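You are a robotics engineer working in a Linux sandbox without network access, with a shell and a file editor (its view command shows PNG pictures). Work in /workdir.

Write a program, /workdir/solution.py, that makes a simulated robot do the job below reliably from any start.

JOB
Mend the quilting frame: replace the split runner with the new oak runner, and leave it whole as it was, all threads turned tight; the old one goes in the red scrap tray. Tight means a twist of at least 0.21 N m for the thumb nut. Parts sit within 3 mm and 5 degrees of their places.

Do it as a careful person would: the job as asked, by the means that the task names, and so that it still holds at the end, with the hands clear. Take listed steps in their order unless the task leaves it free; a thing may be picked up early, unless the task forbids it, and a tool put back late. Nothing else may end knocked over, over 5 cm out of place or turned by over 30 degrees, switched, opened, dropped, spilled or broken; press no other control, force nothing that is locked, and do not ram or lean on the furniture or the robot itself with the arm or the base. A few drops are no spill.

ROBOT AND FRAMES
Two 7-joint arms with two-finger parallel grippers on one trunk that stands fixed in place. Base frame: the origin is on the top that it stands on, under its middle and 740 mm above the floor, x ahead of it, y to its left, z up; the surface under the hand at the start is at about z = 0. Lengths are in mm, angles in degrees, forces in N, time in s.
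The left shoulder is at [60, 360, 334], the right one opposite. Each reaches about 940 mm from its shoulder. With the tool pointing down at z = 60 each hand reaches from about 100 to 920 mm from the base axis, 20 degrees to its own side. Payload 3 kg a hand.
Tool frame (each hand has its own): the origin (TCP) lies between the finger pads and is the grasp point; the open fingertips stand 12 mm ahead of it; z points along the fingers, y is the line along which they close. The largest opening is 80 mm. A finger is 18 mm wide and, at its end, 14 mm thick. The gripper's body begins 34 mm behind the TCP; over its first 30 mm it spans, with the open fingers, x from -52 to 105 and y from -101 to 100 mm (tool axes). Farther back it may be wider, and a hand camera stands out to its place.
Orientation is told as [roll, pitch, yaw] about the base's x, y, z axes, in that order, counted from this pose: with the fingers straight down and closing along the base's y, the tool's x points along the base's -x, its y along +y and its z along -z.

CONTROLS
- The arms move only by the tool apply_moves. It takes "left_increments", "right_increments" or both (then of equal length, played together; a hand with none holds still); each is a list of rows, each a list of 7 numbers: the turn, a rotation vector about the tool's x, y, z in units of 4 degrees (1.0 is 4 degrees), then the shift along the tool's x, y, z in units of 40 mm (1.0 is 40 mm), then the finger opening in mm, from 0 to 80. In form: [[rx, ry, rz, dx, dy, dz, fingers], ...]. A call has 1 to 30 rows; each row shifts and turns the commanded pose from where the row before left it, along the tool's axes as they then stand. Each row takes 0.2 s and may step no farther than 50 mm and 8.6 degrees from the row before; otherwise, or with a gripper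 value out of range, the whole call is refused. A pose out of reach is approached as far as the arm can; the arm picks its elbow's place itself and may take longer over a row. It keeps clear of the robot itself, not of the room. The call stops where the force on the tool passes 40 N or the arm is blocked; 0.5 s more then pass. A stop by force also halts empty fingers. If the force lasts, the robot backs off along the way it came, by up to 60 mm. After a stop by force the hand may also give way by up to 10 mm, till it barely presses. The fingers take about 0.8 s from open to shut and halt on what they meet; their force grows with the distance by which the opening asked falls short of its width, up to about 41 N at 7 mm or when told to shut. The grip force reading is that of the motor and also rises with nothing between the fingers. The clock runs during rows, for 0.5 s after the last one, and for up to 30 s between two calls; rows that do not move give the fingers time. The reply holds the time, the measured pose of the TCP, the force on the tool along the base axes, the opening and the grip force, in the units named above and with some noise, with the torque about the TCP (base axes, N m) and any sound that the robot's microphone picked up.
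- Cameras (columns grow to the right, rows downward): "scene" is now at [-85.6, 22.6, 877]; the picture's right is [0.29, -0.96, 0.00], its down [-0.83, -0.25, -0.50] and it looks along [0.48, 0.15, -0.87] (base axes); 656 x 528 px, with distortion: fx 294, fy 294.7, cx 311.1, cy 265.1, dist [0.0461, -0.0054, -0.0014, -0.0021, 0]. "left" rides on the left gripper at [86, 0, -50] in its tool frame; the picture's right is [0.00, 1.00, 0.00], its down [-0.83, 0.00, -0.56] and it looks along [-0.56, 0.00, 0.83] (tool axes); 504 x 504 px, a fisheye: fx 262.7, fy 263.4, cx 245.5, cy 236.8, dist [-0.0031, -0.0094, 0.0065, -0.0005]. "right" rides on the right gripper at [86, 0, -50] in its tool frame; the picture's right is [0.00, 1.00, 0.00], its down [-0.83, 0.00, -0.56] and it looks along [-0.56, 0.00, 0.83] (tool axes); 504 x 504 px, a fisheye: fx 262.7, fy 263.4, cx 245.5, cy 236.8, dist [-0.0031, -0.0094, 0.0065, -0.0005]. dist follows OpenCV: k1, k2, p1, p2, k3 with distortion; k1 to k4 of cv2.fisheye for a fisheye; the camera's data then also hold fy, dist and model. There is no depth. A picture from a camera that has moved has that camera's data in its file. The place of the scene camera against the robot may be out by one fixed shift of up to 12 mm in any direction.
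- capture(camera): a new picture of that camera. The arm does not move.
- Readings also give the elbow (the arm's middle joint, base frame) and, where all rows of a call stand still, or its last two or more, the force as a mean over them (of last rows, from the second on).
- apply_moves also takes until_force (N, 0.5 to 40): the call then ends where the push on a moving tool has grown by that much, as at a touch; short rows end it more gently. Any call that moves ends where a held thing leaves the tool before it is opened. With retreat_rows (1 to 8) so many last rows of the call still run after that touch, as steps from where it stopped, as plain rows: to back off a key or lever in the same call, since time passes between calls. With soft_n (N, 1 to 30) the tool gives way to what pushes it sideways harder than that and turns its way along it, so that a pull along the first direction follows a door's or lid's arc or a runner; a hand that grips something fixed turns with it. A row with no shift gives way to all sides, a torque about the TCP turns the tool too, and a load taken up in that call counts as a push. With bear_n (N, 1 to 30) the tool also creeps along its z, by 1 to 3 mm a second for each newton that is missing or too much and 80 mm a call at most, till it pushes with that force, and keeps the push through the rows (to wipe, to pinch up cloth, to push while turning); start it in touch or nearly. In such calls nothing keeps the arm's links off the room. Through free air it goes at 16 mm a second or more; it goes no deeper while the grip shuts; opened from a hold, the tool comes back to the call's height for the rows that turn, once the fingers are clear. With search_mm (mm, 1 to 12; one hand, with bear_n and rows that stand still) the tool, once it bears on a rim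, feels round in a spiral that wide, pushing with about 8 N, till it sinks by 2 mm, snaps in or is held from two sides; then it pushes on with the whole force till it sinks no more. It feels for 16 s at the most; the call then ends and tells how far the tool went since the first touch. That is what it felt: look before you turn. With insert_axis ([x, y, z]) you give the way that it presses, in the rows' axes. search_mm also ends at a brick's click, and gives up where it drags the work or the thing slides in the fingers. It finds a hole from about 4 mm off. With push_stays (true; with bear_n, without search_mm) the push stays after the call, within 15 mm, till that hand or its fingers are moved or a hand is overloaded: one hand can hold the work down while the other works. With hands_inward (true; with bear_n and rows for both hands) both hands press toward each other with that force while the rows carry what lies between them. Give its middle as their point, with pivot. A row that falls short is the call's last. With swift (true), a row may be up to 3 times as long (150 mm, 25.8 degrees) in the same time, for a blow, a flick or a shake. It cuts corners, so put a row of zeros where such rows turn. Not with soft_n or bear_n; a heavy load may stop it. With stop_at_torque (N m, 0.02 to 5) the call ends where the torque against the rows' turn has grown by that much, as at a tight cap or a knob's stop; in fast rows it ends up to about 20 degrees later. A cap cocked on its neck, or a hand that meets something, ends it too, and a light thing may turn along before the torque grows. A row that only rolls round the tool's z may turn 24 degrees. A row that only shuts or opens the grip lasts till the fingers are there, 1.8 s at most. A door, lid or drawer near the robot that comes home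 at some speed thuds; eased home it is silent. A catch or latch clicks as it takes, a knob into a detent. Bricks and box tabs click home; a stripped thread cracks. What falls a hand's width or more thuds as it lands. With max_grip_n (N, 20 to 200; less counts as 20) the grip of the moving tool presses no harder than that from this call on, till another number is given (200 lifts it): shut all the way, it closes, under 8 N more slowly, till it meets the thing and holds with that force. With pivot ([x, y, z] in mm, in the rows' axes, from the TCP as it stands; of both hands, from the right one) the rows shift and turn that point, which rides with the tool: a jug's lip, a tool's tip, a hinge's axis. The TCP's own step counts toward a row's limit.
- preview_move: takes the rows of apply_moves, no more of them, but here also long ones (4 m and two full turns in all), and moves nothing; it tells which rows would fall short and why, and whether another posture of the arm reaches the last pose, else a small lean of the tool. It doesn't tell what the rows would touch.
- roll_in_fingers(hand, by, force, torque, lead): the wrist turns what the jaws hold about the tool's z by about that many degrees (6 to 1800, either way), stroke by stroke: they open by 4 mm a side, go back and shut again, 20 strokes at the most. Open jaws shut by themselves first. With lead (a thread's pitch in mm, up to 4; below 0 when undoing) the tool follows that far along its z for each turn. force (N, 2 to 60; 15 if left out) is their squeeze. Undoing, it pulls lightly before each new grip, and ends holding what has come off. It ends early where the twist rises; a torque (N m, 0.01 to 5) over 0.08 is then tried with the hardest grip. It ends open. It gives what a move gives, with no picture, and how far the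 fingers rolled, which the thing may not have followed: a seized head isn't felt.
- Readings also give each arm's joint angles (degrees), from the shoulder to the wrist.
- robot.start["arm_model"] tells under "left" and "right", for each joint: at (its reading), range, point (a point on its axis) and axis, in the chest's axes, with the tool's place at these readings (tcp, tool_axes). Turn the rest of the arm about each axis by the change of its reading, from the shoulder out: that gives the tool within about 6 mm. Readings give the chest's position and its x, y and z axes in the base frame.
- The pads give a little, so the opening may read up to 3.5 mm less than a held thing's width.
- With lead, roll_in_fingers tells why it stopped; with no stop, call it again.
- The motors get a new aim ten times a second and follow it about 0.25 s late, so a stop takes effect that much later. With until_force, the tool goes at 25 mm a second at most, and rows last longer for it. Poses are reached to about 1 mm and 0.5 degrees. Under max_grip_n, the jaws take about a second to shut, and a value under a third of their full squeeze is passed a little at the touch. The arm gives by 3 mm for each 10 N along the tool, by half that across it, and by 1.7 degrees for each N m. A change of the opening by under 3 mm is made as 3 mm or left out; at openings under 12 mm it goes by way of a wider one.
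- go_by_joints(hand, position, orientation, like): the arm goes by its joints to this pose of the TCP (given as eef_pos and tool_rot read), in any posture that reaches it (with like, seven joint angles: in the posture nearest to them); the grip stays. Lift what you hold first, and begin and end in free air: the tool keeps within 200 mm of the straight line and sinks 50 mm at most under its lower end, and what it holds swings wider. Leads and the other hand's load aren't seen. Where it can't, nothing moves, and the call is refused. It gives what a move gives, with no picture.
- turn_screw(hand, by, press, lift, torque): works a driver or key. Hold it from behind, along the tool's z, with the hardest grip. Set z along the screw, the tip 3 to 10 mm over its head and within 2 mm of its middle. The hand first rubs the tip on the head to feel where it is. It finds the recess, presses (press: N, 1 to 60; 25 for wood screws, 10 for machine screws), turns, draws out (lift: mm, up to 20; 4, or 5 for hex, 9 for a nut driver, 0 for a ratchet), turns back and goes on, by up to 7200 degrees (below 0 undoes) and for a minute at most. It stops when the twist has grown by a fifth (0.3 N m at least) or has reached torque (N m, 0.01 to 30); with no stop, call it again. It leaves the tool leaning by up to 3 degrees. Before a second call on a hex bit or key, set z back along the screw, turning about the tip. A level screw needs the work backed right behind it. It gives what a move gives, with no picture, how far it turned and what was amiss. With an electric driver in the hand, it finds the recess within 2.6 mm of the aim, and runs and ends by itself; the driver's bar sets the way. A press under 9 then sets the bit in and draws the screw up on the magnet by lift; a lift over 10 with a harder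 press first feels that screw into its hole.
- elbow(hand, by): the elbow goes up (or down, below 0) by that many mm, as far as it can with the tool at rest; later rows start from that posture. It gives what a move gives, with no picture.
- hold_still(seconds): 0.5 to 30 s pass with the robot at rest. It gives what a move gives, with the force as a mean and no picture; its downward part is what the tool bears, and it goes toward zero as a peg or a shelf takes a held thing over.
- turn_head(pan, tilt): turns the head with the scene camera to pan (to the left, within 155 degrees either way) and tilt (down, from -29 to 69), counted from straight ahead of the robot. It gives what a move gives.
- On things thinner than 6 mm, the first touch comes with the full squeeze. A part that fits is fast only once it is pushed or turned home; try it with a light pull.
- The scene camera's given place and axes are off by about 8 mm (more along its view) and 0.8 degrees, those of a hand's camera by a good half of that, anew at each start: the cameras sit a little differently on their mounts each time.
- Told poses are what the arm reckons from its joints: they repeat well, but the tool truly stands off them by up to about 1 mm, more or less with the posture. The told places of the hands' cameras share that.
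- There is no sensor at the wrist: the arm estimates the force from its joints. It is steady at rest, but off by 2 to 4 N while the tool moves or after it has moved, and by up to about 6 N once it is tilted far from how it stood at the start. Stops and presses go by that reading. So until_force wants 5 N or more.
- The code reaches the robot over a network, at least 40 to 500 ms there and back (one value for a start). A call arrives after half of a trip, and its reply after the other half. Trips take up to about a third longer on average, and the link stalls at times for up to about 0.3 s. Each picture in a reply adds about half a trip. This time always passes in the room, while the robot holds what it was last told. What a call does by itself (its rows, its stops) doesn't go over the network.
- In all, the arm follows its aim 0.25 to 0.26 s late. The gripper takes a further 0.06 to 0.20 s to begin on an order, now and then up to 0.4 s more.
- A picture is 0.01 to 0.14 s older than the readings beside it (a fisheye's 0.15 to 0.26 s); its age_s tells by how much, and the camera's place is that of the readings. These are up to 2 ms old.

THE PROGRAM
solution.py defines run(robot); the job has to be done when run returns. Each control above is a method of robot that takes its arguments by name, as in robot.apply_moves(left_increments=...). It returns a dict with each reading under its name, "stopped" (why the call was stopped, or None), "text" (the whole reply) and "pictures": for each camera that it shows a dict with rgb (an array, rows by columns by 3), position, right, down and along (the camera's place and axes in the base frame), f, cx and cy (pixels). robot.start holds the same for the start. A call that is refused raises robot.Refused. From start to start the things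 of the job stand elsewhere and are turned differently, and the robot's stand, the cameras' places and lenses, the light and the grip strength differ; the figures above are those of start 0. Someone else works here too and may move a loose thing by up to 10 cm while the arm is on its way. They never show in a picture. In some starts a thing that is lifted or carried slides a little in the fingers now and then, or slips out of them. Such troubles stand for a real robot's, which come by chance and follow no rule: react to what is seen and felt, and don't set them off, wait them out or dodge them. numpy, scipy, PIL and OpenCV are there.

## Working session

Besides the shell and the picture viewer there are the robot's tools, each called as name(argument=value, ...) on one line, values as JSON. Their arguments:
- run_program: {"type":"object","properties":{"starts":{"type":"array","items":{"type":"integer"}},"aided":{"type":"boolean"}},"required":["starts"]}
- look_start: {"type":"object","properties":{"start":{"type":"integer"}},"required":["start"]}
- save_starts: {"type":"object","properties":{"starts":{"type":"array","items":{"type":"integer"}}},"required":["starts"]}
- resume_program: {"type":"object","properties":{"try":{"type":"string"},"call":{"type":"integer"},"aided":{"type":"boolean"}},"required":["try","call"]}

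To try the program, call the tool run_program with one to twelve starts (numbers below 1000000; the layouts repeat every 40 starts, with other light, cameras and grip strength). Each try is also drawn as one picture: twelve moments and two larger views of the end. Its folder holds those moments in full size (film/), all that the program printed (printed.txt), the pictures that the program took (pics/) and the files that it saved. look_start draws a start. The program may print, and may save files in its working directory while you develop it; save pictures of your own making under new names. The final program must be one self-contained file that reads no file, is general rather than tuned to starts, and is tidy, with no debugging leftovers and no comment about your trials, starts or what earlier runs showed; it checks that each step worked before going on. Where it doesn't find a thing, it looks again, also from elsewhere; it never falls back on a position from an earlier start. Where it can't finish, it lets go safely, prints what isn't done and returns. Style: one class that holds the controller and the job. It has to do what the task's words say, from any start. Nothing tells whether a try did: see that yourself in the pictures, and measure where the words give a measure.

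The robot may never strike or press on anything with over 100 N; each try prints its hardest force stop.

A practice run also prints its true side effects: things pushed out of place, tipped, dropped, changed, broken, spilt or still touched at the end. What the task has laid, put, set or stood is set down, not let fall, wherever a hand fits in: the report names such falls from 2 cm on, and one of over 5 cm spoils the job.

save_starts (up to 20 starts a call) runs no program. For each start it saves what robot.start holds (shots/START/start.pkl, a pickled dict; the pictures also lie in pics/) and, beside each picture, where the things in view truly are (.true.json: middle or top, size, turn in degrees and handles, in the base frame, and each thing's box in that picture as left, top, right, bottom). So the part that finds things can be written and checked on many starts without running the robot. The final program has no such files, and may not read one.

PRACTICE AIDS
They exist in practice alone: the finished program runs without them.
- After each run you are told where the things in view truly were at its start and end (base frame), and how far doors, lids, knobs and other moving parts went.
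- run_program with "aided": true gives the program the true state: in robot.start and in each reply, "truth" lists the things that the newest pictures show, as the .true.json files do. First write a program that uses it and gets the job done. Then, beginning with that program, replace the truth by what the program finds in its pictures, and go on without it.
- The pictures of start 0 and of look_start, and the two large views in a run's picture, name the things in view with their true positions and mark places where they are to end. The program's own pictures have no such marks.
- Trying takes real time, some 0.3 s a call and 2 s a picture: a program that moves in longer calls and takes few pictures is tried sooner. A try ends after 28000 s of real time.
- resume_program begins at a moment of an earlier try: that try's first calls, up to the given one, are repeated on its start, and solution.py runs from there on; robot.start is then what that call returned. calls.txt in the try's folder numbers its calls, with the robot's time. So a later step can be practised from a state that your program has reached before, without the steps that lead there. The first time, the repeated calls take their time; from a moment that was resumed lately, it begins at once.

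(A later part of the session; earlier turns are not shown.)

```bash
cd /workdir/dev; ls; wc -l src/*; cat src/a_vision.py
```

```text
0_plan.png
16_plan.png
17_plan.png
20_plan.png
61_plan.png
67_plan.png
base.py
base2.py
build.sh
cal006.npy
cam.py
e1.py
e2.py
ed.py
edit1.py
geo.py
geo2.py
leaf.png
m.png
m2.png
m_a.png
m_b.png
mont.py
out.png
p0.txt
p1.txt
p2.txt
rp.py
shotsheet.py
src
src_v1
src_v2
src_v3
src_v4
surv.py
surveys.pkl
t.py
t1.py
t2.py
t3.py
t4.py
t5.py
t6.py
t7.py
t_cal.py
t_dims.py
t_ground.py
t_plan.py
t_scene.py
truth.py
viz.py
x_dither.py
  398 src/a_vision.py
 1125 src/b_job.py
   73 src/c_debug.py
 1596 total
"""Mends the quilting frame: exchanges its split runner for the new oak one.

Lengths are in mm and angles in degrees. A pose is a 4 x 4 matrix. A part's origin is the middle
of its underside, with x along its length. A hand's origin is the TCP, with z up the wrist, y along
the closing line of the fingers and the camera on the side of -x.
"""
from itertools import islice, product
from types import SimpleNamespace

import cv2
import numpy as np
from scipy.spatial.transform import Rotation

SIDES = (1, -1)
STUD_X, STUD_Y = 125.0, 78.0
FOOT_TOP, RUNNER_TOP, STRETCHER_TOP, STUD_TOP = 50.0, 68.0, 82.0, 96.0


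# ---------------------------------------------------------------- poses

def pose(x=0.0, y=0.0, z=0.0, yaw=0.0, pitch=0.0, roll=0.0):
    matrix = np.eye(4)
    matrix[:3, :3] = Rotation.from_euler('xyz', [roll, pitch, yaw], degrees=True).as_matrix()
    matrix[:3, 3] = x, y, z
    return matrix


def nudge(change):
    """The pose of a shift and a rotation vector, given as six numbers."""
    matrix = np.eye(4)
    matrix[:3, :3] = cv2.Rodrigues(np.radians(np.asarray(change[3:6], float)))[0]
    matrix[:3, 3] = change[:3]
    return matrix


def difference(first, second):
    """The six numbers of the nudge that takes the first pose to the second."""
    step = np.linalg.inv(first) @ second
    return np.r_[step[:3, 3], Rotation.from_matrix(step[:3, :3]).as_rotvec(degrees=True)]


def carry(matrix, points):
    return np.asarray(points, float) @ matrix[:3, :3].T + matrix[:3, 3]


def heading(matrix):
    return np.degrees(np.arctan2(matrix[1, 0], matrix[0, 0]))


def wrap(angle, period=360.0):
    return (angle + period / 2) % period - period / 2


def unit(vectors):
    return vectors / (np.linalg.norm(vectors, axis=-1, keepdims=True) + 1e-9)


# ---------------------------------------------------------------- shapes
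# An edge sample is a row: point (0:3), tangent (3:6), direction across the edge (6:9), whether
# that side is known to be the brighter one (9), distance to the next like edge (10), weight (11).

def line(start, end, across, bright=0, grain=14.0, weight=1.0):
    start, end = np.array(start, float), np.array(end, float)
    count = max(3, int(np.linalg.norm(end - start) / 5))
    points = start + np.outer((np.arange(count) + 0.5) / count, end - start)
    return np.c_[points, np.tile([*unit(end - start), *across, bright, grain, weight], (count, 1))]


def ring(x, y, z, radius, bright=0, weight=1.0, count=14):
    angle = np.arange(count) * 2 * np.pi / count
    out = np.c_[np.cos(angle), np.sin(angle), np.zeros(count)]
    return np.c_[[x, y, z] + radius * out, np.cross([0, 0, 1], out), out,
                 np.tile([bright, 2 * radius, weight], (count, 1))]


def rectangle(half_x, half_y, z, x=0.0, **style):
    sides = [line([x - half_x, s * half_y, z], [x + half_x, s * half_y, z], [0, -s, 0], **style) for s in SIDES]
    ends = [line([x + s * half_x, -half_y, z], [x + s * half_x, half_y, z], [-s, 0, 0], **style) for s in SIDES]
    return np.vstack(sides + ends)


def solid(half_x, half_y, bottom, top, x=0.0, y=0.0, round_=False):
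    """An upright box or cylinder."""
    return SimpleNamespace(middle=np.array([x, y, (bottom + top) / 2]), round=round_,
                           half=np.array([half_x, half_y, (top - bottom) / 2]))


def shape(edges, solids):
    return SimpleNamespace(edges=np.vstack(edges), solids=solids, half=solids[0].half, height=2 * solids[0].half[2])


def runner_shape(whole):
    edges = [rectangle(150, 15, 18, weight=0.4), rectangle(150, 15, 0, weight=0.2),
             rectangle(100, 10, 18.2, bright=1, grain=10.0)]
    edges += [ring(s * STUD_X, 0, 18, 4.8, bright=1) for s in SIDES]
    edges += [line([-98, s * (6 + t), 18.2], [98, s * (6 + t), 18.2], [0, s * t, 0], 1, 2.0, 0.4)
              for s in SIDES for t in SIDES]
    if whole:
        edges += [ring(30.67 * k, 0, 18.2, 1.7, bright=1, weight=0.6, count=8) for k in range(-3, 4)]
    return shape(edges, [solid(150, 15, 0, 18)])


def stand_shape():
    edges = [line([-107, s * 14.7, 28], [107, s * 14.7, 28], [0, s, 0], weight=0.5) for s in SIDES]
    solids = [solid(107, 14.7, 10, 28)]
    for s in SIDES:
        edges.append(rectangle(17.5, 112, 0, s * STUD_X, weight=0.3))
        edges += [line([s * x, -96, FOOT_TOP], [s * x, 96, FOOT_TOP], [1, 0, 0], weight=0.5) for x in (107.5, 142.5)]
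        solids += [solid(17.5, 96, 0, FOOT_TOP, s * STUD_X), solid(17.5, 112, 0, 36, s * STUD_X)]
        for t in SIDES:
            edges.append(ring(s * STUD_X, t * STUD_Y, STUD_TOP - 0.5, 3.5, weight=1.5, count=10))
            solids.append(solid(4, 4, FOOT_TOP, STUD_TOP - 1, s * STUD_X, t * STUD_Y, True))
    return shape(edges, solids)


STAND = stand_shape()
RUNNER = runner_shape(True)
SPLIT_RUNNER = runner_shape(False)
STRETCHER = shape([rectangle(112, 14, 14, bright=1), rectangle(112, 14, 0, weight=0.3)]
                  + [ring(x, 0, 14, 4.7, bright=1, weight=1.5) for x in (-78, -26, 26, 78)], [solid(112, 14, 0, 14)])
NUT = shape([ring(0, 0, 16, 13.7, count=24), ring(0, 0, 16, 4.3, bright=1)], [solid(13.7, 13.7, 0, 16, round_=True)])
TRAY = shape([rectangle(172.5, 45, 22), rectangle(172.5, 45, 0, weight=0.5)], [solid(172.5, 45, 0, 22)])
LEAFLET_SOLIDS = [solid(218, 102 - 12.5 * k, 0, 45 * (k + 1), 0, 12.5 * k) for k in range(6)]


def on_leaflet(across, up):
    """Points of the leaflet's sheet, which leans back over its foot."""
    across, up = (a.ravel() for a in np.broadcast_arrays(across, up))
    return np.c_[across, up * 150 / 297 - 96.5, up * 265 / 297]


def hand_solids(opening):
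    """What of a hand stands in its own camera's view."""
    solids = [solid(44, 105, 33, 100, 8)]
    for s in SIDES:
        solids += [solid(12, 12, -14, 14, 0, s * (opening / 2 + 10)), solid(14, 24, 8, 40, 0, s * (opening / 2 + 26))]
    return solids


# ---------------------------------------------------------------- pictures

def project(view, points, camera=None):
    camera = view.camera if camera is None else camera
    x, y, z = np.moveaxis((points - camera[:3, 3]) @ camera[:3, :3], -1, 0)
    lens = view.lens
    k = lens['dist']
    if lens['model'] == 'fisheye':
        radius = np.hypot(x, y) + 1e-9
        angle = np.arctan2(radius, z)
        scale = angle * np.polyval([k[3], k[2], k[1], k[0], 1], angle ** 2) / radius
        u, v = x * scale, y * scale
    else:
        a, b = x / np.maximum(z, 1.0), y / np.maximum(z, 1.0)
        r2 = np.minimum(a * a + b * b, 3.0)
        scale = np.polyval([k[4], k[1], k[0], 1], r2)
        u = a * scale + 2 * k[2] * a * b + k[3] * (r2 + 2 * a * a)
        v = b * scale + 2 * k[3] * a * b + k[2] * (r2 + 2 * b * b)
    return np.stack([lens['f'] * u + lens['cx'], lens['fy'] * v + lens['cy']], -1)


def view_of(picture, correction):
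    told = np.eye(4)
    told[:3] = np.c_[picture['right'], picture['down'], picture['along'], picture['position']]
    image = cv2.GaussianBlur(picture['rgb'].astype(np.float32), (0, 0), 0.6)
    usable = np.zeros(image.shape[:2], np.uint8)
    usable[3:-3, 3:-3] = 1
    if picture['model'] == 'fisheye':
        v, u = np.indices(usable.shape)
        usable[np.hypot(u - picture['cx'], v - picture['cy']) > 1.08 * picture['f']] = 0
    return SimpleNamespace(lens=picture, image=image, usable=usable, told=told, camera=told @ nudge(correction),
                           blocks=[])


def sample(image, pixels, mode=cv2.INTER_LINEAR):
    return cv2.remap(image, pixels.astype(np.float32), None, mode)


def hidden(eye, points, matrix, solids, margin):
    """Which points have one of the solids between them and the eye."""
    inverse = np.linalg.inv(matrix)
    local = carry(inverse, points)
    ray = carry(inverse, eye) - local
    ray[np.abs(ray) < 1e-6] = 1e-6
    blocked = np.zeros(len(points), bool)
    for body in solids:
        start, half = local - body.middle, body.half + margin
        first, second = (-half - start) / ray, (half - start) / ray
        enter = np.minimum(first, second).max(1).clip(0)
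        leave = np.maximum(first, second).min(1).clip(None, 1)
        hit = enter < leave
        if body.round:
            nearest = np.clip(-(start * ray)[:, :2].sum(1) / (ray[:, :2] ** 2).sum(1), enter, leave)
            hit &= np.linalg.norm((start + nearest[:, None] * ray)[:, :2], axis=1) < half[0]
        blocked |= hit
    return blocked


def outline(form, eye):
    """A shape's edges, with the flanks of its cylinders as seen from the eye."""
    edges = [form.edges]
    for body in form.solids:
        if body.round:
            side = unit(np.cross(eye - body.middle, [0, 0, 1]))
            reach = [0, 0, body.half[2] - 1]
            for s in SIDES:
                flank = body.middle + s * body.half[0] * side
                edges += [line(flank - reach, flank + reach, s * side, 0, 2 * body.half[0], 1.5)]
    return np.vstack(edges)


def moved(matrix, edges):
    return np.c_[carry(matrix, edges[:, :3]), edges[:, 3:6] @ matrix[:3, :3].T,
                 edges[:, 6:9] @ matrix[:3, :3].T, edges[:, 9:]]


def seen_edges(view, model, where):
    """The edges of a model, a list of (shape, pose), that the view can show; in the model's axes."""
    eye = view.camera[:3, 3]
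    placed = [(form, where @ seat) for form, seat in model]
    found = []
    for index, (form, matrix) in enumerate(placed):
        edges = outline(form, carry(np.linalg.inv(matrix), eye))
        points = carry(matrix, edges[:, :3])
        blocked = sample(view.usable, project(view, points)[None], cv2.INTER_NEAREST)[0] == 0
        for other, (other_form, other_matrix) in enumerate(placed):
            blocked |= hidden(eye, points, other_matrix, other_form.solids, -0.3 if other == index else 0.8)
        for solids, other_matrix in view.blocks:
            blocked |= hidden(eye, points, other_matrix, solids, 0.8)
        found.append(moved(model[index][1], edges[~blocked]))
    return np.vstack(found)


def match(view, model, where, reach):
    """Looks across each edge, up to reach away, for where the picture has it."""
    edges = seen_edges(view, model, where)
    world = moved(where, edges)
    pixels = project(view, world[:, :3])
    tangent = unit(project(view, world[:, :3] + 0.2 * world[:, 3:6]) - pixels)
    normal = tangent[:, ::-1] * [1, -1]
    across = ((project(view, world[:, :3] + 0.2 * world[:, 6:9]) - pixels) * normal).sum(1) / 0.2
    normal *= np.sign(across)[:, None]
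    scale = view.lens['f'] / np.linalg.norm(world[:, :3] - view.camera[:3, 3], axis=1)
    window = np.clip(reach * scale, 1.5, 14.0)
    keep = np.abs(across) * edges[:, 10] > np.maximum(2.2, 1.2 * window)
    edges, pixels, tangent, normal, window = (a[keep] for a in (edges, pixels, tangent, normal, window))
    found = SimpleNamespace(view=view, points=edges[:, :3], normal=normal, pixels=pixels, window=window,
                            due=edges[:, 11], weight=edges[:, 11])
    if not keep.any():
        return found
    steps = np.arange(-2 * int(window.max() + 2), 2 * int(window.max() + 2) + 1) / 2
    track = pixels[:, None] + steps[:, None] * normal[:, None]
    spread = np.clip(edges[:, 10] * scale[keep] / 12, 0.3, 1.5)[:, None, None] * tangent[:, None]
    profile = sum(sample(view.image, track + k * spread, cv2.INTER_CUBIC) for k in (-1, 0, 1)) / 3
    slope, steps = profile[:, 2:] - profile[:, :-2], steps[1:-1]
    strength = np.where(edges[:, 9:10] > 0, slope.mean(2).clip(0), np.sqrt((slope ** 2).mean(2)))
    peak = (strength[:, 1:-1] >= strength[:, :-2]) & (strength[:, 1:-1] > strength[:, 2:])
    contrast = strength / (profile[:, 1:-1].mean(2).clip(0) + 25)
    nearness = (1 - (steps[1:-1] / (window[:, None] + 0.75)) ** 2).clip(0)
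    merit = peak * np.sqrt(contrast[:, 1:-1]) * nearness
    rows, best = np.arange(len(edges)), merit.argmax(1) + 1
    before, at, after = (strength[rows, best + k] for k in (-1, 0, 1))
    offset = steps[best] + 0.25 * np.clip((after - before) / (2 * at - before - after + 1e-6), -1, 1)
    found.pixels = pixels + offset[:, None] * normal
    found.weight = edges[:, 11] * (merit.max(1) > 0) * np.clip((contrast[rows, best] - 0.015) / 0.06, 0, 1)
    return found


def solve(matches, where, prior, spread, correction=None):
    """Robust least squares for the pose that the matches show, and for the camera's correction if given."""
    def misfit(values):
        matrix = where @ nudge(values)
        cameras = [m.view.camera if correction is None else m.view.told @ nudge(values[6:]) for m in matches]
        return np.concatenate([((project(m.view, carry(matrix, m.points), camera) - m.pixels) * m.normal).sum(1)
                               for m, camera in zip(matches, cameras)])

    weight, due, window = (np.concatenate([getattr(m, key) for m in matches]) for key in ('weight', 'due', 'window'))
    values = np.zeros(6) if correction is None else np.r_[np.zeros(6), correction]
    bias = np.r_[difference(prior, where), np.zeros(len(values) - 6)]
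    stiffness = 1 / np.r_[spread, [6, 6, 6, 1, 1, 1]][:len(values)] ** 2
    errors = misfit(values)
    jacobian = np.array([(misfit(values + 0.01 * e) - errors) / 0.01 for e in np.eye(len(values))]).T
    for tolerance in (2.0, 1.0, 0.5, 0.3, 0.2, 0.2):
        trust = weight / (1 + (errors / (tolerance * window)) ** 2)
        normal_matrix = (jacobian.T * trust) @ jacobian + np.diag(stiffness)
        values = values - np.linalg.solve(normal_matrix, jacobian.T @ (trust * errors) + stiffness * (bias + values))
        errors = misfit(values)
    agreeing = (weight / (1 + (errors / 0.9) ** 4)).sum()
    return SimpleNamespace(pose=where @ nudge(values), correction=values[6:], score=agreeing / (due.sum() + 3),
                           support=agreeing, doubt=np.sqrt(np.diag(np.linalg.inv(normal_matrix))))


def fit(views, model, start, spread, reaches=(4, 4, 2, 2, 1, 1), prior=None):
    """Draws a model's pose onto the edges in the views; spread is how far each of its six numbers may go."""
    result = SimpleNamespace(pose=start)
    for reach in reaches:
        matches = [match(view, model, result.pose, reach) for view in views]
        result = solve(matches, result.pose, start if prior is None else prior, spread)
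    return result


def plan_view(view, middle, half, cell, z):
    """The picture as seen from straight above at height z, rows along y and columns along x; and where it is known."""
    axis = np.arange(-half, half + 1) * cell
    points = np.stack([*np.meshgrid(middle[0] + axis, middle[1] + axis), np.full((len(axis),) * 2, float(z))], -1)
    pixels = project(view, points)
    known = sample(view.usable, pixels, cv2.INTER_NEAREST) > 0
    for solids, matrix in view.blocks:
        coarse = points[::4, ::4]
        blocked = hidden(view.camera[:3, 3], coarse.reshape(-1, 3), matrix, solids, 1.0).reshape(coarse.shape[:2])
        known &= ~np.kron(blocked, np.ones((4, 4), bool))[:len(axis), :len(axis)]
    scale = view.lens['f'] / np.linalg.norm(view.camera[:3, 3] - [*middle[:2], z])
    image = cv2.GaussianBlur(view.image, (0, 0), max(0.1, 0.4 * cell * scale - 0.3))
    return sample(image, pixels), known


def edge_channels(image, known):
    """Per cell, the way in which it gets brighter, and the doubled angle of its colour edge."""
    level = np.log(cv2.GaussianBlur(image, (0, 0), 0.7) + 25)
    dx, dy = cv2.Sobel(level, cv2.CV_32F, 1, 0) / 8, cv2.Sobel(level, cv2.CV_32F, 0, 1) / 8
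    bright = np.dstack([dx.mean(2), dy.mean(2)])
    bright /= np.sqrt((bright ** 2).sum(2, keepdims=True) + 0.07 ** 2)
    doubled = np.dstack([(dx * dx - dy * dy).mean(2), (2 * dx * dy).mean(2)])
    doubled /= (dx * dx + dy * dy).mean(2, keepdims=True) + 0.05 ** 2
    return np.dstack([bright, doubled]) * known[..., None]


def search(view, model, middle, radius, yaws, cell, count=3):
    """The likeliest level poses of a model within radius of middle, at middle's height."""
    overhead = []
    for form, seat in model:
        edges = moved(seat, form.edges)
        edges = edges[(edges[:, 10] >= 1.5 * cell) & (edges[:, 11] >= 0.4)]
        for other_form, other_seat in model:
            edges = edges[~hidden(np.array([0, 0, 1e5]), edges[:, :3], other_seat, other_form.solids, -0.3)]
        overhead.append(edges)
    edges = np.vstack(overhead)
    border, half = int(np.linalg.norm(edges[:, :2], axis=1).max() / cell + 2), int(radius / cell)
    levels, level_of = np.unique(edges[:, 2].round(), return_inverse=True)
    channels = [edge_channels(*plan_view(view, middle, half + border, cell, middle[2] + z)) for z in levels]
    size = cv2.getOptimalDFTSize(2 * (half + border) + 1)
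    padding = ((0, size - len(channels[0])),) * 2
    spectra = {(level, k): cv2.dft(np.pad(channels[level][..., k].astype(np.float32), padding))
               for level in range(len(levels)) for k in range(4)}
    best = np.full((2 * half + 1,) * 2, -np.inf)
    best_yaw = np.zeros_like(best)
    for yaw in yaws:
        turned = moved(pose(yaw=yaw), edges)
        column, row = (np.round(turned[:, :2] / cell).astype(int) + border).T
        nx, ny, signed = turned[:, 6], turned[:, 7], turned[:, 9]
        wanted = np.c_[nx * signed, ny * signed, (nx * nx - ny * ny) * (1 - signed), 2 * nx * ny * (1 - signed)]
        total = np.zeros((size, size), np.float32)
        for (level, k), spectrum in spectra.items():
            amount = wanted[:, k] * turned[:, 11] * (level_of == level)
            if amount.any():
                kernel = np.zeros((size, size), np.float32)
                np.add.at(kernel, (row, column), amount)
                total += cv2.mulSpectrums(spectrum, cv2.dft(kernel), 0, conjB=True)
        score = cv2.idft(total, flags=cv2.DFT_REAL_OUTPUT | cv2.DFT_SCALE)[:len(best), :len(best)]
        best_yaw[score > best] = yaw
        best = np.maximum(best, score)
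    found = []
    rows, columns = np.indices(best.shape)
    for _ in range(count):
        row, column = np.unravel_index(best.argmax(), best.shape)
        found.append(pose(middle[0] + (column - half) * cell, middle[1] + (row - half) * cell, middle[2],
                          best_yaw[row, column]))
        best[np.hypot(rows - row, columns - column) * cell < 15] = -np.inf
    return found


def find_leaflet(view):
    """The pose of the standing leaflet, a sheet with print on it that is brighter than its surroundings; or None."""
    def read(image, points):
        flat = (points[:, 0] + 1j * points[:, 1]) * np.exp(1j * np.radians(places[:, 2:]))
        world = np.dstack([places[:, :1] + flat.real, places[:, 1:2] + flat.imag, points[:, 2] + 0 * flat.real])
        return cv2.remap(image, project(view, world).astype(np.float32), None, cv2.INTER_LINEAR,
                         borderMode=cv2.BORDER_REPLICATE)

    def rim(outside):
        across, up = np.linspace(-190, 190, 9), np.linspace(20, 277, 7)
        return np.vstack([on_leaflet(across, -outside), on_leaflet(across, 297 + outside),
                          on_leaflet(-210 - outside, up), on_leaflet(210 + outside, up)])

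    level = np.log(view.image[..., 2] + 10)
    paper = cv2.morphologyEx(level, cv2.MORPH_CLOSE, cv2.getStructuringElement(cv2.MORPH_ELLIPSE, (15, 15)))
    ground = cv2.morphologyEx(paper, cv2.MORPH_OPEN, cv2.getStructuringElement(cv2.MORPH_ELLIPSE, (21, 21)))
    ink = cv2.GaussianBlur((ground - level).clip(0, 0.5) * (ground - np.median(ground)).clip(0, 0.5), (0, 0), 4)
    inside = on_leaflet(*np.meshgrid(np.linspace(-180, 180, 7), np.linspace(30, 260, 5)))
    places = np.array(list(product(range(-200, 1001, 40), range(-700, 801, 40), range(0, 360, 15))), float)
    x, y = (view.camera[:2, 3] - places[:, :2]).T
    places = places[y * np.cos(np.radians(places[:, 2])) - x * np.sin(np.radians(places[:, 2])) < 200]
    for step in (40, 20, 10, 5, 2.5):
        contrast = (read(paper, rim(-step - 5)) - read(paper, rim(step + 5))) / 0.3
        score = contrast.clip(0, 1).mean(1) * (read(ink, inside) / 0.08).clip(0, 1).mean(1)
        best = places[np.argsort(-score)[:60]]
        around = np.array(list(product((-1, 0, 1), repeat=3))) * [0.5, 0.5, 0.1875] * step
        places = np.unique((best[:, None] + around).reshape(-1, 3), axis=0)
    return pose(*best[0, :2], 0, best[0, 2]) if score.max() > 0.15 else None
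```

```bash
cd /workdir/dev; sed -n 1,420p src/b_job.py
```

```text
# ---------------------------------------------------------------- the robot and the job

HANDS = {'right': 1, 'left': -1}
TRAVEL = 150.0                  # height of the TCP between places
REACH = (310.0, 770.0)          # from the shoulder, with the fingers down
LIMBS = np.hypot([316.0, 384.0], 82.5)  # upper arm and forearm
WRIST_AT = np.array([-88.0, 207.0])     # the forearm's end from the TCP, outward and up
WRIST = (-197.0, 103.0)         # the part of the last joint's range that is used
REST = (15.0, 330.0, 560.0)     # azimuth outward, distance from the shoulder and height of a resting hand
OPEN, AJAR = 44.0, 38.0         # openings of the fingers: to come down round a part, and to turn past a nut
PITCH = 1.25                    # of the thread
THREAD_TOP = 89.7               # height of a nut's underside where it leaves the thread
STROKE = 300.0                  # of the wrist
TIGHT = 0.28                    # N m: the twist that a nut has to be felt to hold; 0.21 is asked for
LIGHT, FIRM, FULL = 22.0, 42.0, 200.0   # N: grips; the light one slips over a nut that has come home
AWKWARD = 25.0                  # the cost of a grip from which on another way is sought
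MAP_MIDDLE, MAP_HALF, MAP_CELL = np.array([400.0, 50.0]), 130, 5.0
LEVEL = (10, 10, 1.5, 0.1, 0.1, 5)      # how far the six numbers of a fit may go for a thing that lies flat
LOOSE = (10, 10, 8, 1, 1, 5)
FLAT = (10, 10, 0.1, 0.1, 0.1, 5)
FAR = (20, 20, 5, 0.5, 0.5, 5)
FALLEN = (10, 10, 10, 6, 10, 5)
IN_FINGERS = (2, 1, 5, 0.7, 5, 1.5)

HAND_POINTS = np.array([(x, s * y, z) for s in SIDES for xs, ys, z in
                        [((-9, 9), (22, 36), -12), ((-12, 12), (62,), 15), ((-35, -12, 12, 35), (101,), 34),
                         ((-40, 45), (30, 55, 80), 34), ((-60, -80, -105), (35,), 34), ((52, -105), (10,), 34),
                         ((0,), (70,), 34)] for x in xs for y in ys], float)


def footprint(form):
    x, y = np.meshgrid(np.linspace(-1, 1, max(3, int(form.half[0] / 12))), (-1, 1))
    return np.c_[x.ravel() * form.half[0], y.ravel() * form.half[1], np.zeros(x.size)]


def raised(matrix, z):
    """The same pose at height z."""
    return pose(z=z - matrix[2, 3]) @ matrix


def levelled(matrix, z):
    return pose(*matrix[:2, 3], z, heading(matrix))


def apart(first, second):
    return np.linalg.norm(first[:2, 3] - second[:2, 3])


def distance_from(mask):
    return MAP_CELL * cv2.distanceTransform((~mask).astype(np.uint8), cv2.DIST_L2, 5).clip(0, 999)


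def without_specks(mask):
    return cv2.morphologyEx(mask.astype(np.uint8), cv2.MORPH_OPEN, np.ones((5, 5))) > 0


def part(name, form, seat=None):
    """A part is mounted at its seat on the stand, is held with a grip, or lies at its pose; it waits on its spot."""
    return SimpleNamespace(name=name, form=form, seat=seat, mounted=seat is not None, pose=None, spot=None,
                           grip=None, looks=None, first_looks=None, lost=False, fallen=False)


class FrameMender:
    """Drives the two arms through the repair, finding everything in the cameras' pictures."""

    def __init__(self, robot):
        self.robot = robot
        self.state = dict(robot.start)
        chest = np.array(self.state['chest position'])
        self.shoulder = {hand: chest + self.state['arm_model'][hand]['point'][0] for hand in HANDS}
        self.aim = {hand: self.reading(hand) for hand in HANDS}
        self.opening = {hand: min(80.0, self.state[hand + '_grip_width']) for hand in HANDS}
        self.held = dict.fromkeys(HANDS)
        self.resting = dict.fromkeys(HANDS, False)
        self.correction = {camera: np.zeros(6) for camera in ('scene', *HANDS)}
        self.mount = {hand: np.linalg.inv(self.reading(hand)) @ view_of(self.state['pictures'][hand], np.zeros(6)).told
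                      for hand in HANDS}
        self.bias = {hand: np.eye(4) for hand in HANDS}
        self.calibrated = set()

        self.nuts = [part(f'thumb nut {k + 1}', NUT, pose(s * STUD_X, t * STUD_Y, STRETCHER_TOP))
                     for k, (s, t) in enumerate(product(SIDES, SIDES))]
        self.stretchers = [part(f'stretcher {k + 1}', STRETCHER, pose(s * STUD_X, 0, RUNNER_TOP, 90))
                           for k, s in enumerate(SIDES)]
        self.sound = part('sound runner', RUNNER, pose(0, STUD_Y, FOOT_TOP))
        self.split = part('split runner', SPLIT_RUNNER, pose(0, -STUD_Y, FOOT_TOP))
        self.new = part('new runner', RUNNER, self.split.seat)
        self.new.mounted = False
        self.tray = part('scrap tray', TRAY)
        self.parts = [*self.nuts, *self.stretchers, self.sound, self.split, self.new, self.tray]
        self.stand = None
        self.leaflet = None
        self.maps = None
        self.slid = []
        self.shunned = []

    # ------------------------------------------------------------ arms

    def call(self, name, **arguments):
        reply = getattr(self.robot, name)(**arguments)
        self.state.update(reply)
        return reply

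    def reading(self, hand):
        roll, pitch, yaw = self.state[hand + '_tool_rot']
        return pose(*self.state[hand + '_eef_pos'], yaw, pitch, roll)

    def tool(self, hand):
        """The hand's pose, in agreement with its camera."""
        return self.reading(hand) @ self.bias[hand]

    def check_hold(self, hand):
        """Raises if a held part is no longer between the fingers."""
        thing = self.held[hand]
        if thing is not None and abs(self.state[hand + '_grip_width'] - 2 * thing.form.half[1]) > 4.5:
            self.let_go(hand, 0)
            thing.lost = True
            raise RuntimeError(f'{thing.name} slipped out of the fingers')

    def play(self, hand, steps, **options):
        """Plays steps, each six numbers of a nudge and an opening. Tells whether they ran to their end."""
        self.resting[hand] = False
        for first in range(0, len(steps), 30):
            some = np.array(steps[first:first + 30], float)
            rows = np.c_[some[:, 3:6] * [-1, 1, -1] / 4, some[:, :3] * [-1, 1, -1] / 40, some[:, 6]]
            reply = self.call('apply_moves', **{hand + '_increments': rows.tolist()}, **options)
            self.opening[hand] = some[-1, 6]
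            for step in some:
                self.aim[hand] = self.aim[hand] @ nudge(step)
            miss = difference(self.aim[hand], self.reading(hand))
            stopped = reply['stopped'] or np.linalg.norm(miss[:3]) > 6 or np.linalg.norm(miss[3:]) > 4
            if stopped:
                self.aim[hand] = self.reading(hand)
            self.check_hold(hand)
            if stopped:
                return False
        return True

    def pause(self, hand, opening=None, **options):
        """Stands still for a row, or till the fingers are at a new opening."""
        return self.play(hand, [[0] * 6 + [self.opening[hand] if opening is None else opening]], **options)

    def trace(self, hand, path, **options):
        return self.play(hand, [[*difference(a, b), self.opening[hand]] for a, b in zip(path, path[1:])], **options)

    def shift(self, hand, change, pace=25.0, **options):
        """Nudges the aim along a straight line, by pace mm a row at the most."""
        count = int(max(1, np.ceil(np.linalg.norm(change[:3]) / pace), np.ceil(np.linalg.norm(change[3:]) / 7)))
        return self.trace(hand, [nudge(np.asarray(change) * k / count) for k in range(count + 1)], **options)

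    def glide(self, hand, target, pace=25.0, **options):
        return self.shift(hand, difference(self.aim[hand], target @ np.linalg.inv(self.bias[hand])), pace, **options)

    def rise(self, hand, by, pace=25.0, **options):
        return self.shift(hand, difference(self.aim[hand], pose(z=by) @ self.aim[hand]), pace, **options)

    def settle(self, hand, target):
        """Goes to a pose nearby and works off what the joints' friction leaves."""
        for gain in (1.0,) + (0.7,) * 4 + (0.5,) * 9:
            error = difference(self.tool(hand), target)
            if np.linalg.norm(error[:2]) < 0.3 and np.all(np.abs(error[2:]) < [1.5, 0.6, 0.6, 0.14]):
                break
            self.shift(hand, gain * error, 12.0)

    def touch_down(self, hand, lowest, force=5.0):
        """Lowers the hand gently till it meets something or its TCP is at lowest; gives the height reached."""
        self.rise(hand, lowest - self.tool(hand)[2, 3], 1.8, until_force=force)
        return self.tool(hand)[2, 3]

    def circle_down(self, hand, depth, radius):
        """Lowers the hand along a helix that ends on its own axis, so that a hole can find its stud."""
        share = np.linspace(0, 1, 29)
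        sway = radius * np.minimum(1, 7 * np.minimum(share, 1 - share)) * np.exp(9j * np.pi * share)
        path = [pose(*point) @ self.aim[hand] for point in np.c_[sway.real, sway.imag, -depth * share].round(1)]
        self.trace(hand, path, until_force=10.0)

    def station(self, hand, tool):
        """A level hand's azimuth and distance from its shoulder, its height and its last joint's angle."""
        x, y = tool[:2, 3] - self.shoulder[hand][:2]
        azimuth = np.degrees(np.arctan2(y, x))
        middle = np.mean(WRIST)
        wrist = middle + wrap(HANDS[hand] * (azimuth - heading(tool)) - middle)
        return np.array([azimuth, np.hypot(x, y), tool[2, 3], wrist])

    def at_station(self, hand, station):
        azimuth, radius, z, wrist = station
        x, y = self.shoulder[hand][:2] + radius * np.array([np.cos(np.radians(azimuth)), np.sin(np.radians(azimuth))])
        return pose(x, y, z, azimuth - HANDS[hand] * wrist)

    def slopes(self, hand, station):
        """How steeply upper arm and forearm rise at a station, with the elbow up in the arm's own plane."""
        out, up = station[1:3] + WRIST_AT - [0, self.shoulder[hand][2]]
        span = np.hypot(out, up)
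        bends = np.arccos(np.clip((LIMBS ** 2 + span ** 2 - LIMBS[::-1] ** 2) / (2 * LIMBS * span), -1, 1))
        return np.degrees(np.arctan2(up, out) + bends * SIDES)

    def sweep(self, hand, start, end):
        """The poses that a hand passes while its joints turn evenly from one station to another."""
        stations = np.linspace(start, end, 12)
        slopes = np.radians(np.linspace(self.slopes(hand, start), self.slopes(hand, end), 12))
        wrists = np.c_[np.cos(slopes) @ LIMBS, np.sin(slopes) @ LIMBS + self.shoulder[hand][2]]
        stations[:, 1:3] = wrists - WRIST_AT
        return [self.at_station(hand, station) for station in stations]

    def swing(self, hand, station):
        """Goes by the joints to a station. Tells whether it got there."""
        upper, fore = self.slopes(hand, station)
        like = np.array([HANDS[hand] * station[0], 75.4 - upper, 0, 26.8 + upper - fore, 0, 77.8 + fore, station[3]])
        target = self.at_station(hand, station)
        try:
            reply = self.call('go_by_joints', hand=hand, position=target[:3, 3].tolist(),
                              orientation=[0.0, 0.0, float(heading(target))], like=like.tolist())
        except self.robot.Refused:
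            return False
        self.resting[hand] = False
        self.aim[hand] = self.reading(hand) if reply['stopped'] else target
        self.check_hold(hand)
        return not reply['stopped']

    def routes(self, hand, start, end):
        """Ways to a station, each a list of stations; first that which keeps the hand and its load clearest."""
        obstacles, thing = self.obstacles(), self.held[hand]
        load = np.empty((0, 3)) if thing is None else carry(thing.grip, footprint(thing.form))
        points = np.vstack([HAND_POINTS, load])

        def cost(stations):
            tools = [tool for a, b in zip([start, *stations], stations) for tool in self.sweep(hand, a, b)]
            gaps = np.array([self.gap(carry(tool, points), obstacles) for tool in tools])
            return (np.maximum(0, 25 - gaps) + 10 * np.maximum(0, 8 - gaps)).sum() + 5 * len(stations)

        least = cost([end])
        if least < 15:
            yield [end]
        routes = [] if least < 15 else [[end]]
        for share, radius, higher in product((0, 0.5, 1), (None, 340, 420, 560), (0, 90)):
            hub = start + share * (end - start)
            hub[1:3] = radius or hub[1], min(hub[2] + higher, REST[2])
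            routes.append([np.r_[hub[:3], start[3]], np.r_[hub[:3], end[3]], end])
        yield from sorted(routes, key=cost)

    def lift(self, hand):
        height = self.tool(hand)[2, 3]
        return height > TRAVEL - 5 or self.rise(hand, TRAVEL - height)

    def go(self, hand, end):
        """Lifts a hand and brings it to a station, by another way if the first fails."""
        for rank in (0, 1, 3, 6):
            self.lift(hand)
            route = next(islice(self.routes(hand, self.station(hand, self.tool(hand)), end), rank, None))
            if all(self.swing(hand, station) for station in route):
                return
        raise RuntimeError(f'the {hand} arm found no way')

    def travel(self, hand, target):
        """Brings a hand over the things on the table to a level pose that is no lower than TRAVEL."""
        for other in HANDS:
            if other != hand:
                self.rest(other)
        self.lift(hand)
        target = levelled(target, max(TRAVEL, target[2, 3]))
        start, end = self.station(hand, self.tool(hand)), self.station(hand, target)
        near = np.linalg.norm(target[:3, 3] - self.tool(hand)[:3, 3]) < 100 and abs(end[3] - start[3]) < 30
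        if not (near and self.glide(hand, target)):
            self.go(hand, end)

    def rest(self, hand):
        """Puts an arm up and to its own side, out of the other's way and of the scene camera's view."""
        if not self.resting[hand]:
            self.go(hand, np.array([-HANDS[hand] * REST[0], *REST[1:], 0.0]))
            self.resting[hand] = True

    # ------------------------------------------------------------ room to work

    def where(self, thing, stand=None):
        return (self.stand if stand is None else stand) @ thing.seat if thing.mounted else thing.pose

    def obstacles(self, without=(), stand=None, frame=True):
        """The upright solids round the work: robot, frame, loose things and the spots kept for them."""
        stand = self.stand if stand is None else stand
        placed = [(solid(33, 33, 0, 900, round_=True), np.eye(4)), (solid(76, 76, 0, 108, round_=True), np.eye(4))]
        placed += [(solid(95, 95, 0, 420, round_=True), pose(*shoulder[:2])) for shoulder in self.shoulder.values()]
        if self.leaflet is not None:
            placed += [(body, self.leaflet) for body in LEAFLET_SOLIDS]
        if frame and stand is not None:
            placed += [(body, stand) for body in STAND.solids]
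        for thing in self.parts:
            if any(thing is other for other in without):
                continue
            lies = thing.grip is None and (frame and stand is not None if thing.mounted else thing.pose is not None)
            places = [self.where(thing, stand) if lies and not thing.lost else None, thing.spot]
            placed += [(thing.form.solids[0], matrix) for matrix in places if matrix is not None]
        middles = np.array([carry(matrix, body.middle) for body, matrix in placed])
        halves = np.array([body.half for body, _ in placed])
        return SimpleNamespace(middle=middles[:, :2], half=halves[:, :2], top=middles[:, 2] + halves[:, 2],
                               axes=np.array([matrix[:2, :2] for _, matrix in placed]),
                               round=np.array([body.round for body, _ in placed]))

    def on_map(self, name, points):
        cells = np.round((points[:, :2] - MAP_MIDDLE) / MAP_CELL).astype(int).clip(-MAP_HALF, MAP_HALF) + MAP_HALF
        return getattr(self.maps, name)[cells[:, 1], cells[:, 0]]

    def gap(self, points, obstacles):
        """The least level distance of the points from anything that stands as high as they are."""
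        local = np.einsum('pki,kij->pkj', points[:, None, :2] - obstacles.middle, obstacles.axes)
        over = np.abs(local) - obstacles.half
        distance = np.where(obstacles.round, np.linalg.norm(local, axis=2) - obstacles.half[:, 0],
                            np.linalg.norm(over.clip(0), axis=2) + over.max(2).clip(None, 0))
        gap = np.where(points[:, 2:] < obstacles.top + 2, distance, 999).min()
        if self.maps is not None:
            for name, height in (('clutter', 70), ('tall', 300)):
                gap = min(gap, np.where(points[:, 2] < height, self.on_map(name, points), 999).min())
        return gap

    def strain(self, hand, tool, obstacles, margin=10.0, any_wrist=False):
        """By how many mm a hand's pose is out of reach or too near to something; 0 if it is good."""
        _, radius, _, wrist = self.station(hand, tool)
        place, shoulder = tool[:2, 3], self.shoulder[hand][:2]
        other = next(self.shoulder[name][:2] for name in HANDS if name != hand)
        nearest = shoulder + (place - shoulder) * np.clip(-shoulder @ (place - shoulder) / radius ** 2, 0, 1)
        parked = other + REST[1] * np.array([np.cos(np.radians(REST[0])), HANDS[hand] * np.sin(np.radians(REST[0]))])
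        excess = [REACH[0] - radius, radius - REACH[1], 245 - np.linalg.norm(place - other),
                  170 - np.linalg.norm(place - parked), 40 - place[0],
                  105 - np.linalg.norm(nearest), 2 * (margin - self.gap(carry(tool, HAND_POINTS), obstacles))]
        if not any_wrist:
            excess += [10 * (WRIST[0] - wrist), 10 * (wrist - WRIST[1])]
        return np.maximum(0, excess).sum()

    def goals(self, thing, target, stand=None):
        """The poses that a part may take at its 'seat', its 'spot' or in the 'tray', each with a cost."""
        stand = self.stand if stand is None else stand
        if target == 'tray':
            place = self.tray.pose @ pose(z=4)
        else:
            place = stand @ thing.seat if target == 'seat' else thing.spot
        if thing.form is not NUT:
            reversed_cost = 6 if thing.form is STRETCHER and target == 'seat' else 0
            return [(place, 0), (place @ pose(yaw=180), reversed_cost)]
        outward = np.degrees(np.arctan2(*(place[:2, 3] - stand[:2, 3])[::-1]))
        return [(pose(*place[:3, 3], outward + turn), abs(turn) / 100 * (target == 'seat'))
                for turn in range(-180, 180, 30)]

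    def wrist_way(self, hand, tool):
        return abs(self.station(hand, tool)[3] - self.state[hand + '_joint angles'][6])

    def best_goal(self, hand, grip, goals, obstacles):
        """The cost of the goal that a hand best brings a part to, and that goal."""
        hold = np.linalg.inv(grip)
        return min(((cost + self.strain(hand, goal @ hold, obstacles) + self.wrist_way(hand, goal @ hold) / 500, goal)
                    for goal, cost in goals), key=lambda option: option[0])

    def best_grip(self, thing, source, goals, obstacles, hands=HANDS):
        """The hand and grip with which a part is best taken at source and brought to one of the goals.

        A goal out of reach counts only so much, since the other hand can take the part over from the table.
        """
        offsets = [offset for offset in (0, 20, -20, 40, -40, 60, -60)
                   if offset == 0 or abs(offset) <= thing.form.half[0] - 90]
        depth = 19 if thing.form.height > 16 else 15
        options = []
        for hand, offset in product(hands, offsets):
            cost = abs(offset) / 15 + (0 if hand in self.calibrated else 1) + 0.2 * self.resting[hand]
            if options and cost >= min(option.cost for option in options):
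                continue
            if thing.form is NUT:
                tools = [pose(*source[:2, 3], source[2, 3] + depth, yaw) for yaw in range(0, 360, 30)]
                grips = [pose(z=-depth)] * len(tools)
                if thing.mounted:
                    cost += max(self.strain(hand, tool, obstacles, any_wrist=True) for tool in tools)
            else:
                grips = [pose(offset, 0, -depth, yaw) for yaw in (0, 180)]
                tools = [source @ np.linalg.inv(grip) for grip in grips]
            onward = [self.best_goal(hand, grip, goals, obstacles)[0] if goals else 0 for grip in grips[:2]]
            for k, (tool, grip) in enumerate(zip(tools, grips)):
                own = self.strain(hand, tool, obstacles) + self.wrist_way(hand, tool) / 500
                own += min(onward[k % 2], AWKWARD + 5)
                options.append(SimpleNamespace(hand=hand, tool=tool, grip=grip, cost=cost + own))
        return min(options, key=lambda option: option.cost)

    def handiness(self, thing, place, obstacles):
        """How much more it costs each hand than the better one to get at a part in a place."""
        costs = np.array([self.best_grip(thing, place, [], obstacles, [hand]).cost for hand in HANDS])
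        return costs - costs.min()

    def keep_spot(self, thing):
        """Chooses bare table near the frame for a part to wait on, handy for bringing it there and for fetching it."""
        seat, obstacles, outline_ = self.stand @ thing.seat, self.obstacles([thing, self.tray]), footprint(thing.form)
        fetch = self.handiness(thing, self.goals(thing, 'tray' if thing is self.split else 'seat')[0][0], obstacles)
        if thing.grip is None:
            bring = self.handiness(thing, self.where(thing), obstacles)
        else:
            bring = np.array([0 if self.held[hand] is thing else np.inf for hand in HANDS])
        obstacles = self.obstacles([thing])
        grid = np.array(list(product(range(-440, 441, 20), repeat=2))) + self.stand[:2, 3]
        grid = grid[self.on_map('bare', grid) >= 30]
        costs = np.linalg.norm(grid - seat[:2, 3], axis=1) / 100
        for place in self.shunned:
            costs += (100 - np.linalg.norm(grid - place, axis=1)).clip(0)
        if self.leaflet is not None:
            local = np.abs((grid - self.leaflet[:2, 3]) @ self.leaflet[:2, :2]) - LEAFLET_SOLIDS[0].half[:2]
            costs += (170 - np.linalg.norm(local.clip(0), axis=1)).clip(0) / 12
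        yaws = (0,) if thing.form is NUT else heading(seat) + np.arange(0, 180, 22.5)
        best = (np.inf, None)
        for index in np.argsort(costs):
            if costs[index] >= best[0]:
                break
            for yaw in yaws:
                thing.spot = pose(*grid[index], 0, yaw)
                points = carry(thing.spot, outline_)
                beyond = self.on_map('beyond', points).max()
                cost = (costs[index] + beyond / 60 + max(0, beyond - 80) / 3
                        + max(0, 20 - self.on_map('bare', points).min()) + max(0, 35 - self.gap(points, obstacles)))
                if cost < best[0]:
                    tools = [goal @ pose(z=15) for goal, _ in self.goals(thing, 'spot')]
                    tools = tools[::len(tools) // 4 or 1]
                    strains = [min(self.strain(hand, tool, obstacles, 18.0) for tool in tools) for hand in HANDS]
                    cost += min(bring + strains) + min(fetch + strains) / 2
                    best = min(best, (cost, thing.spot), key=lambda option: option[0])
        thing.spot = best[1]
```

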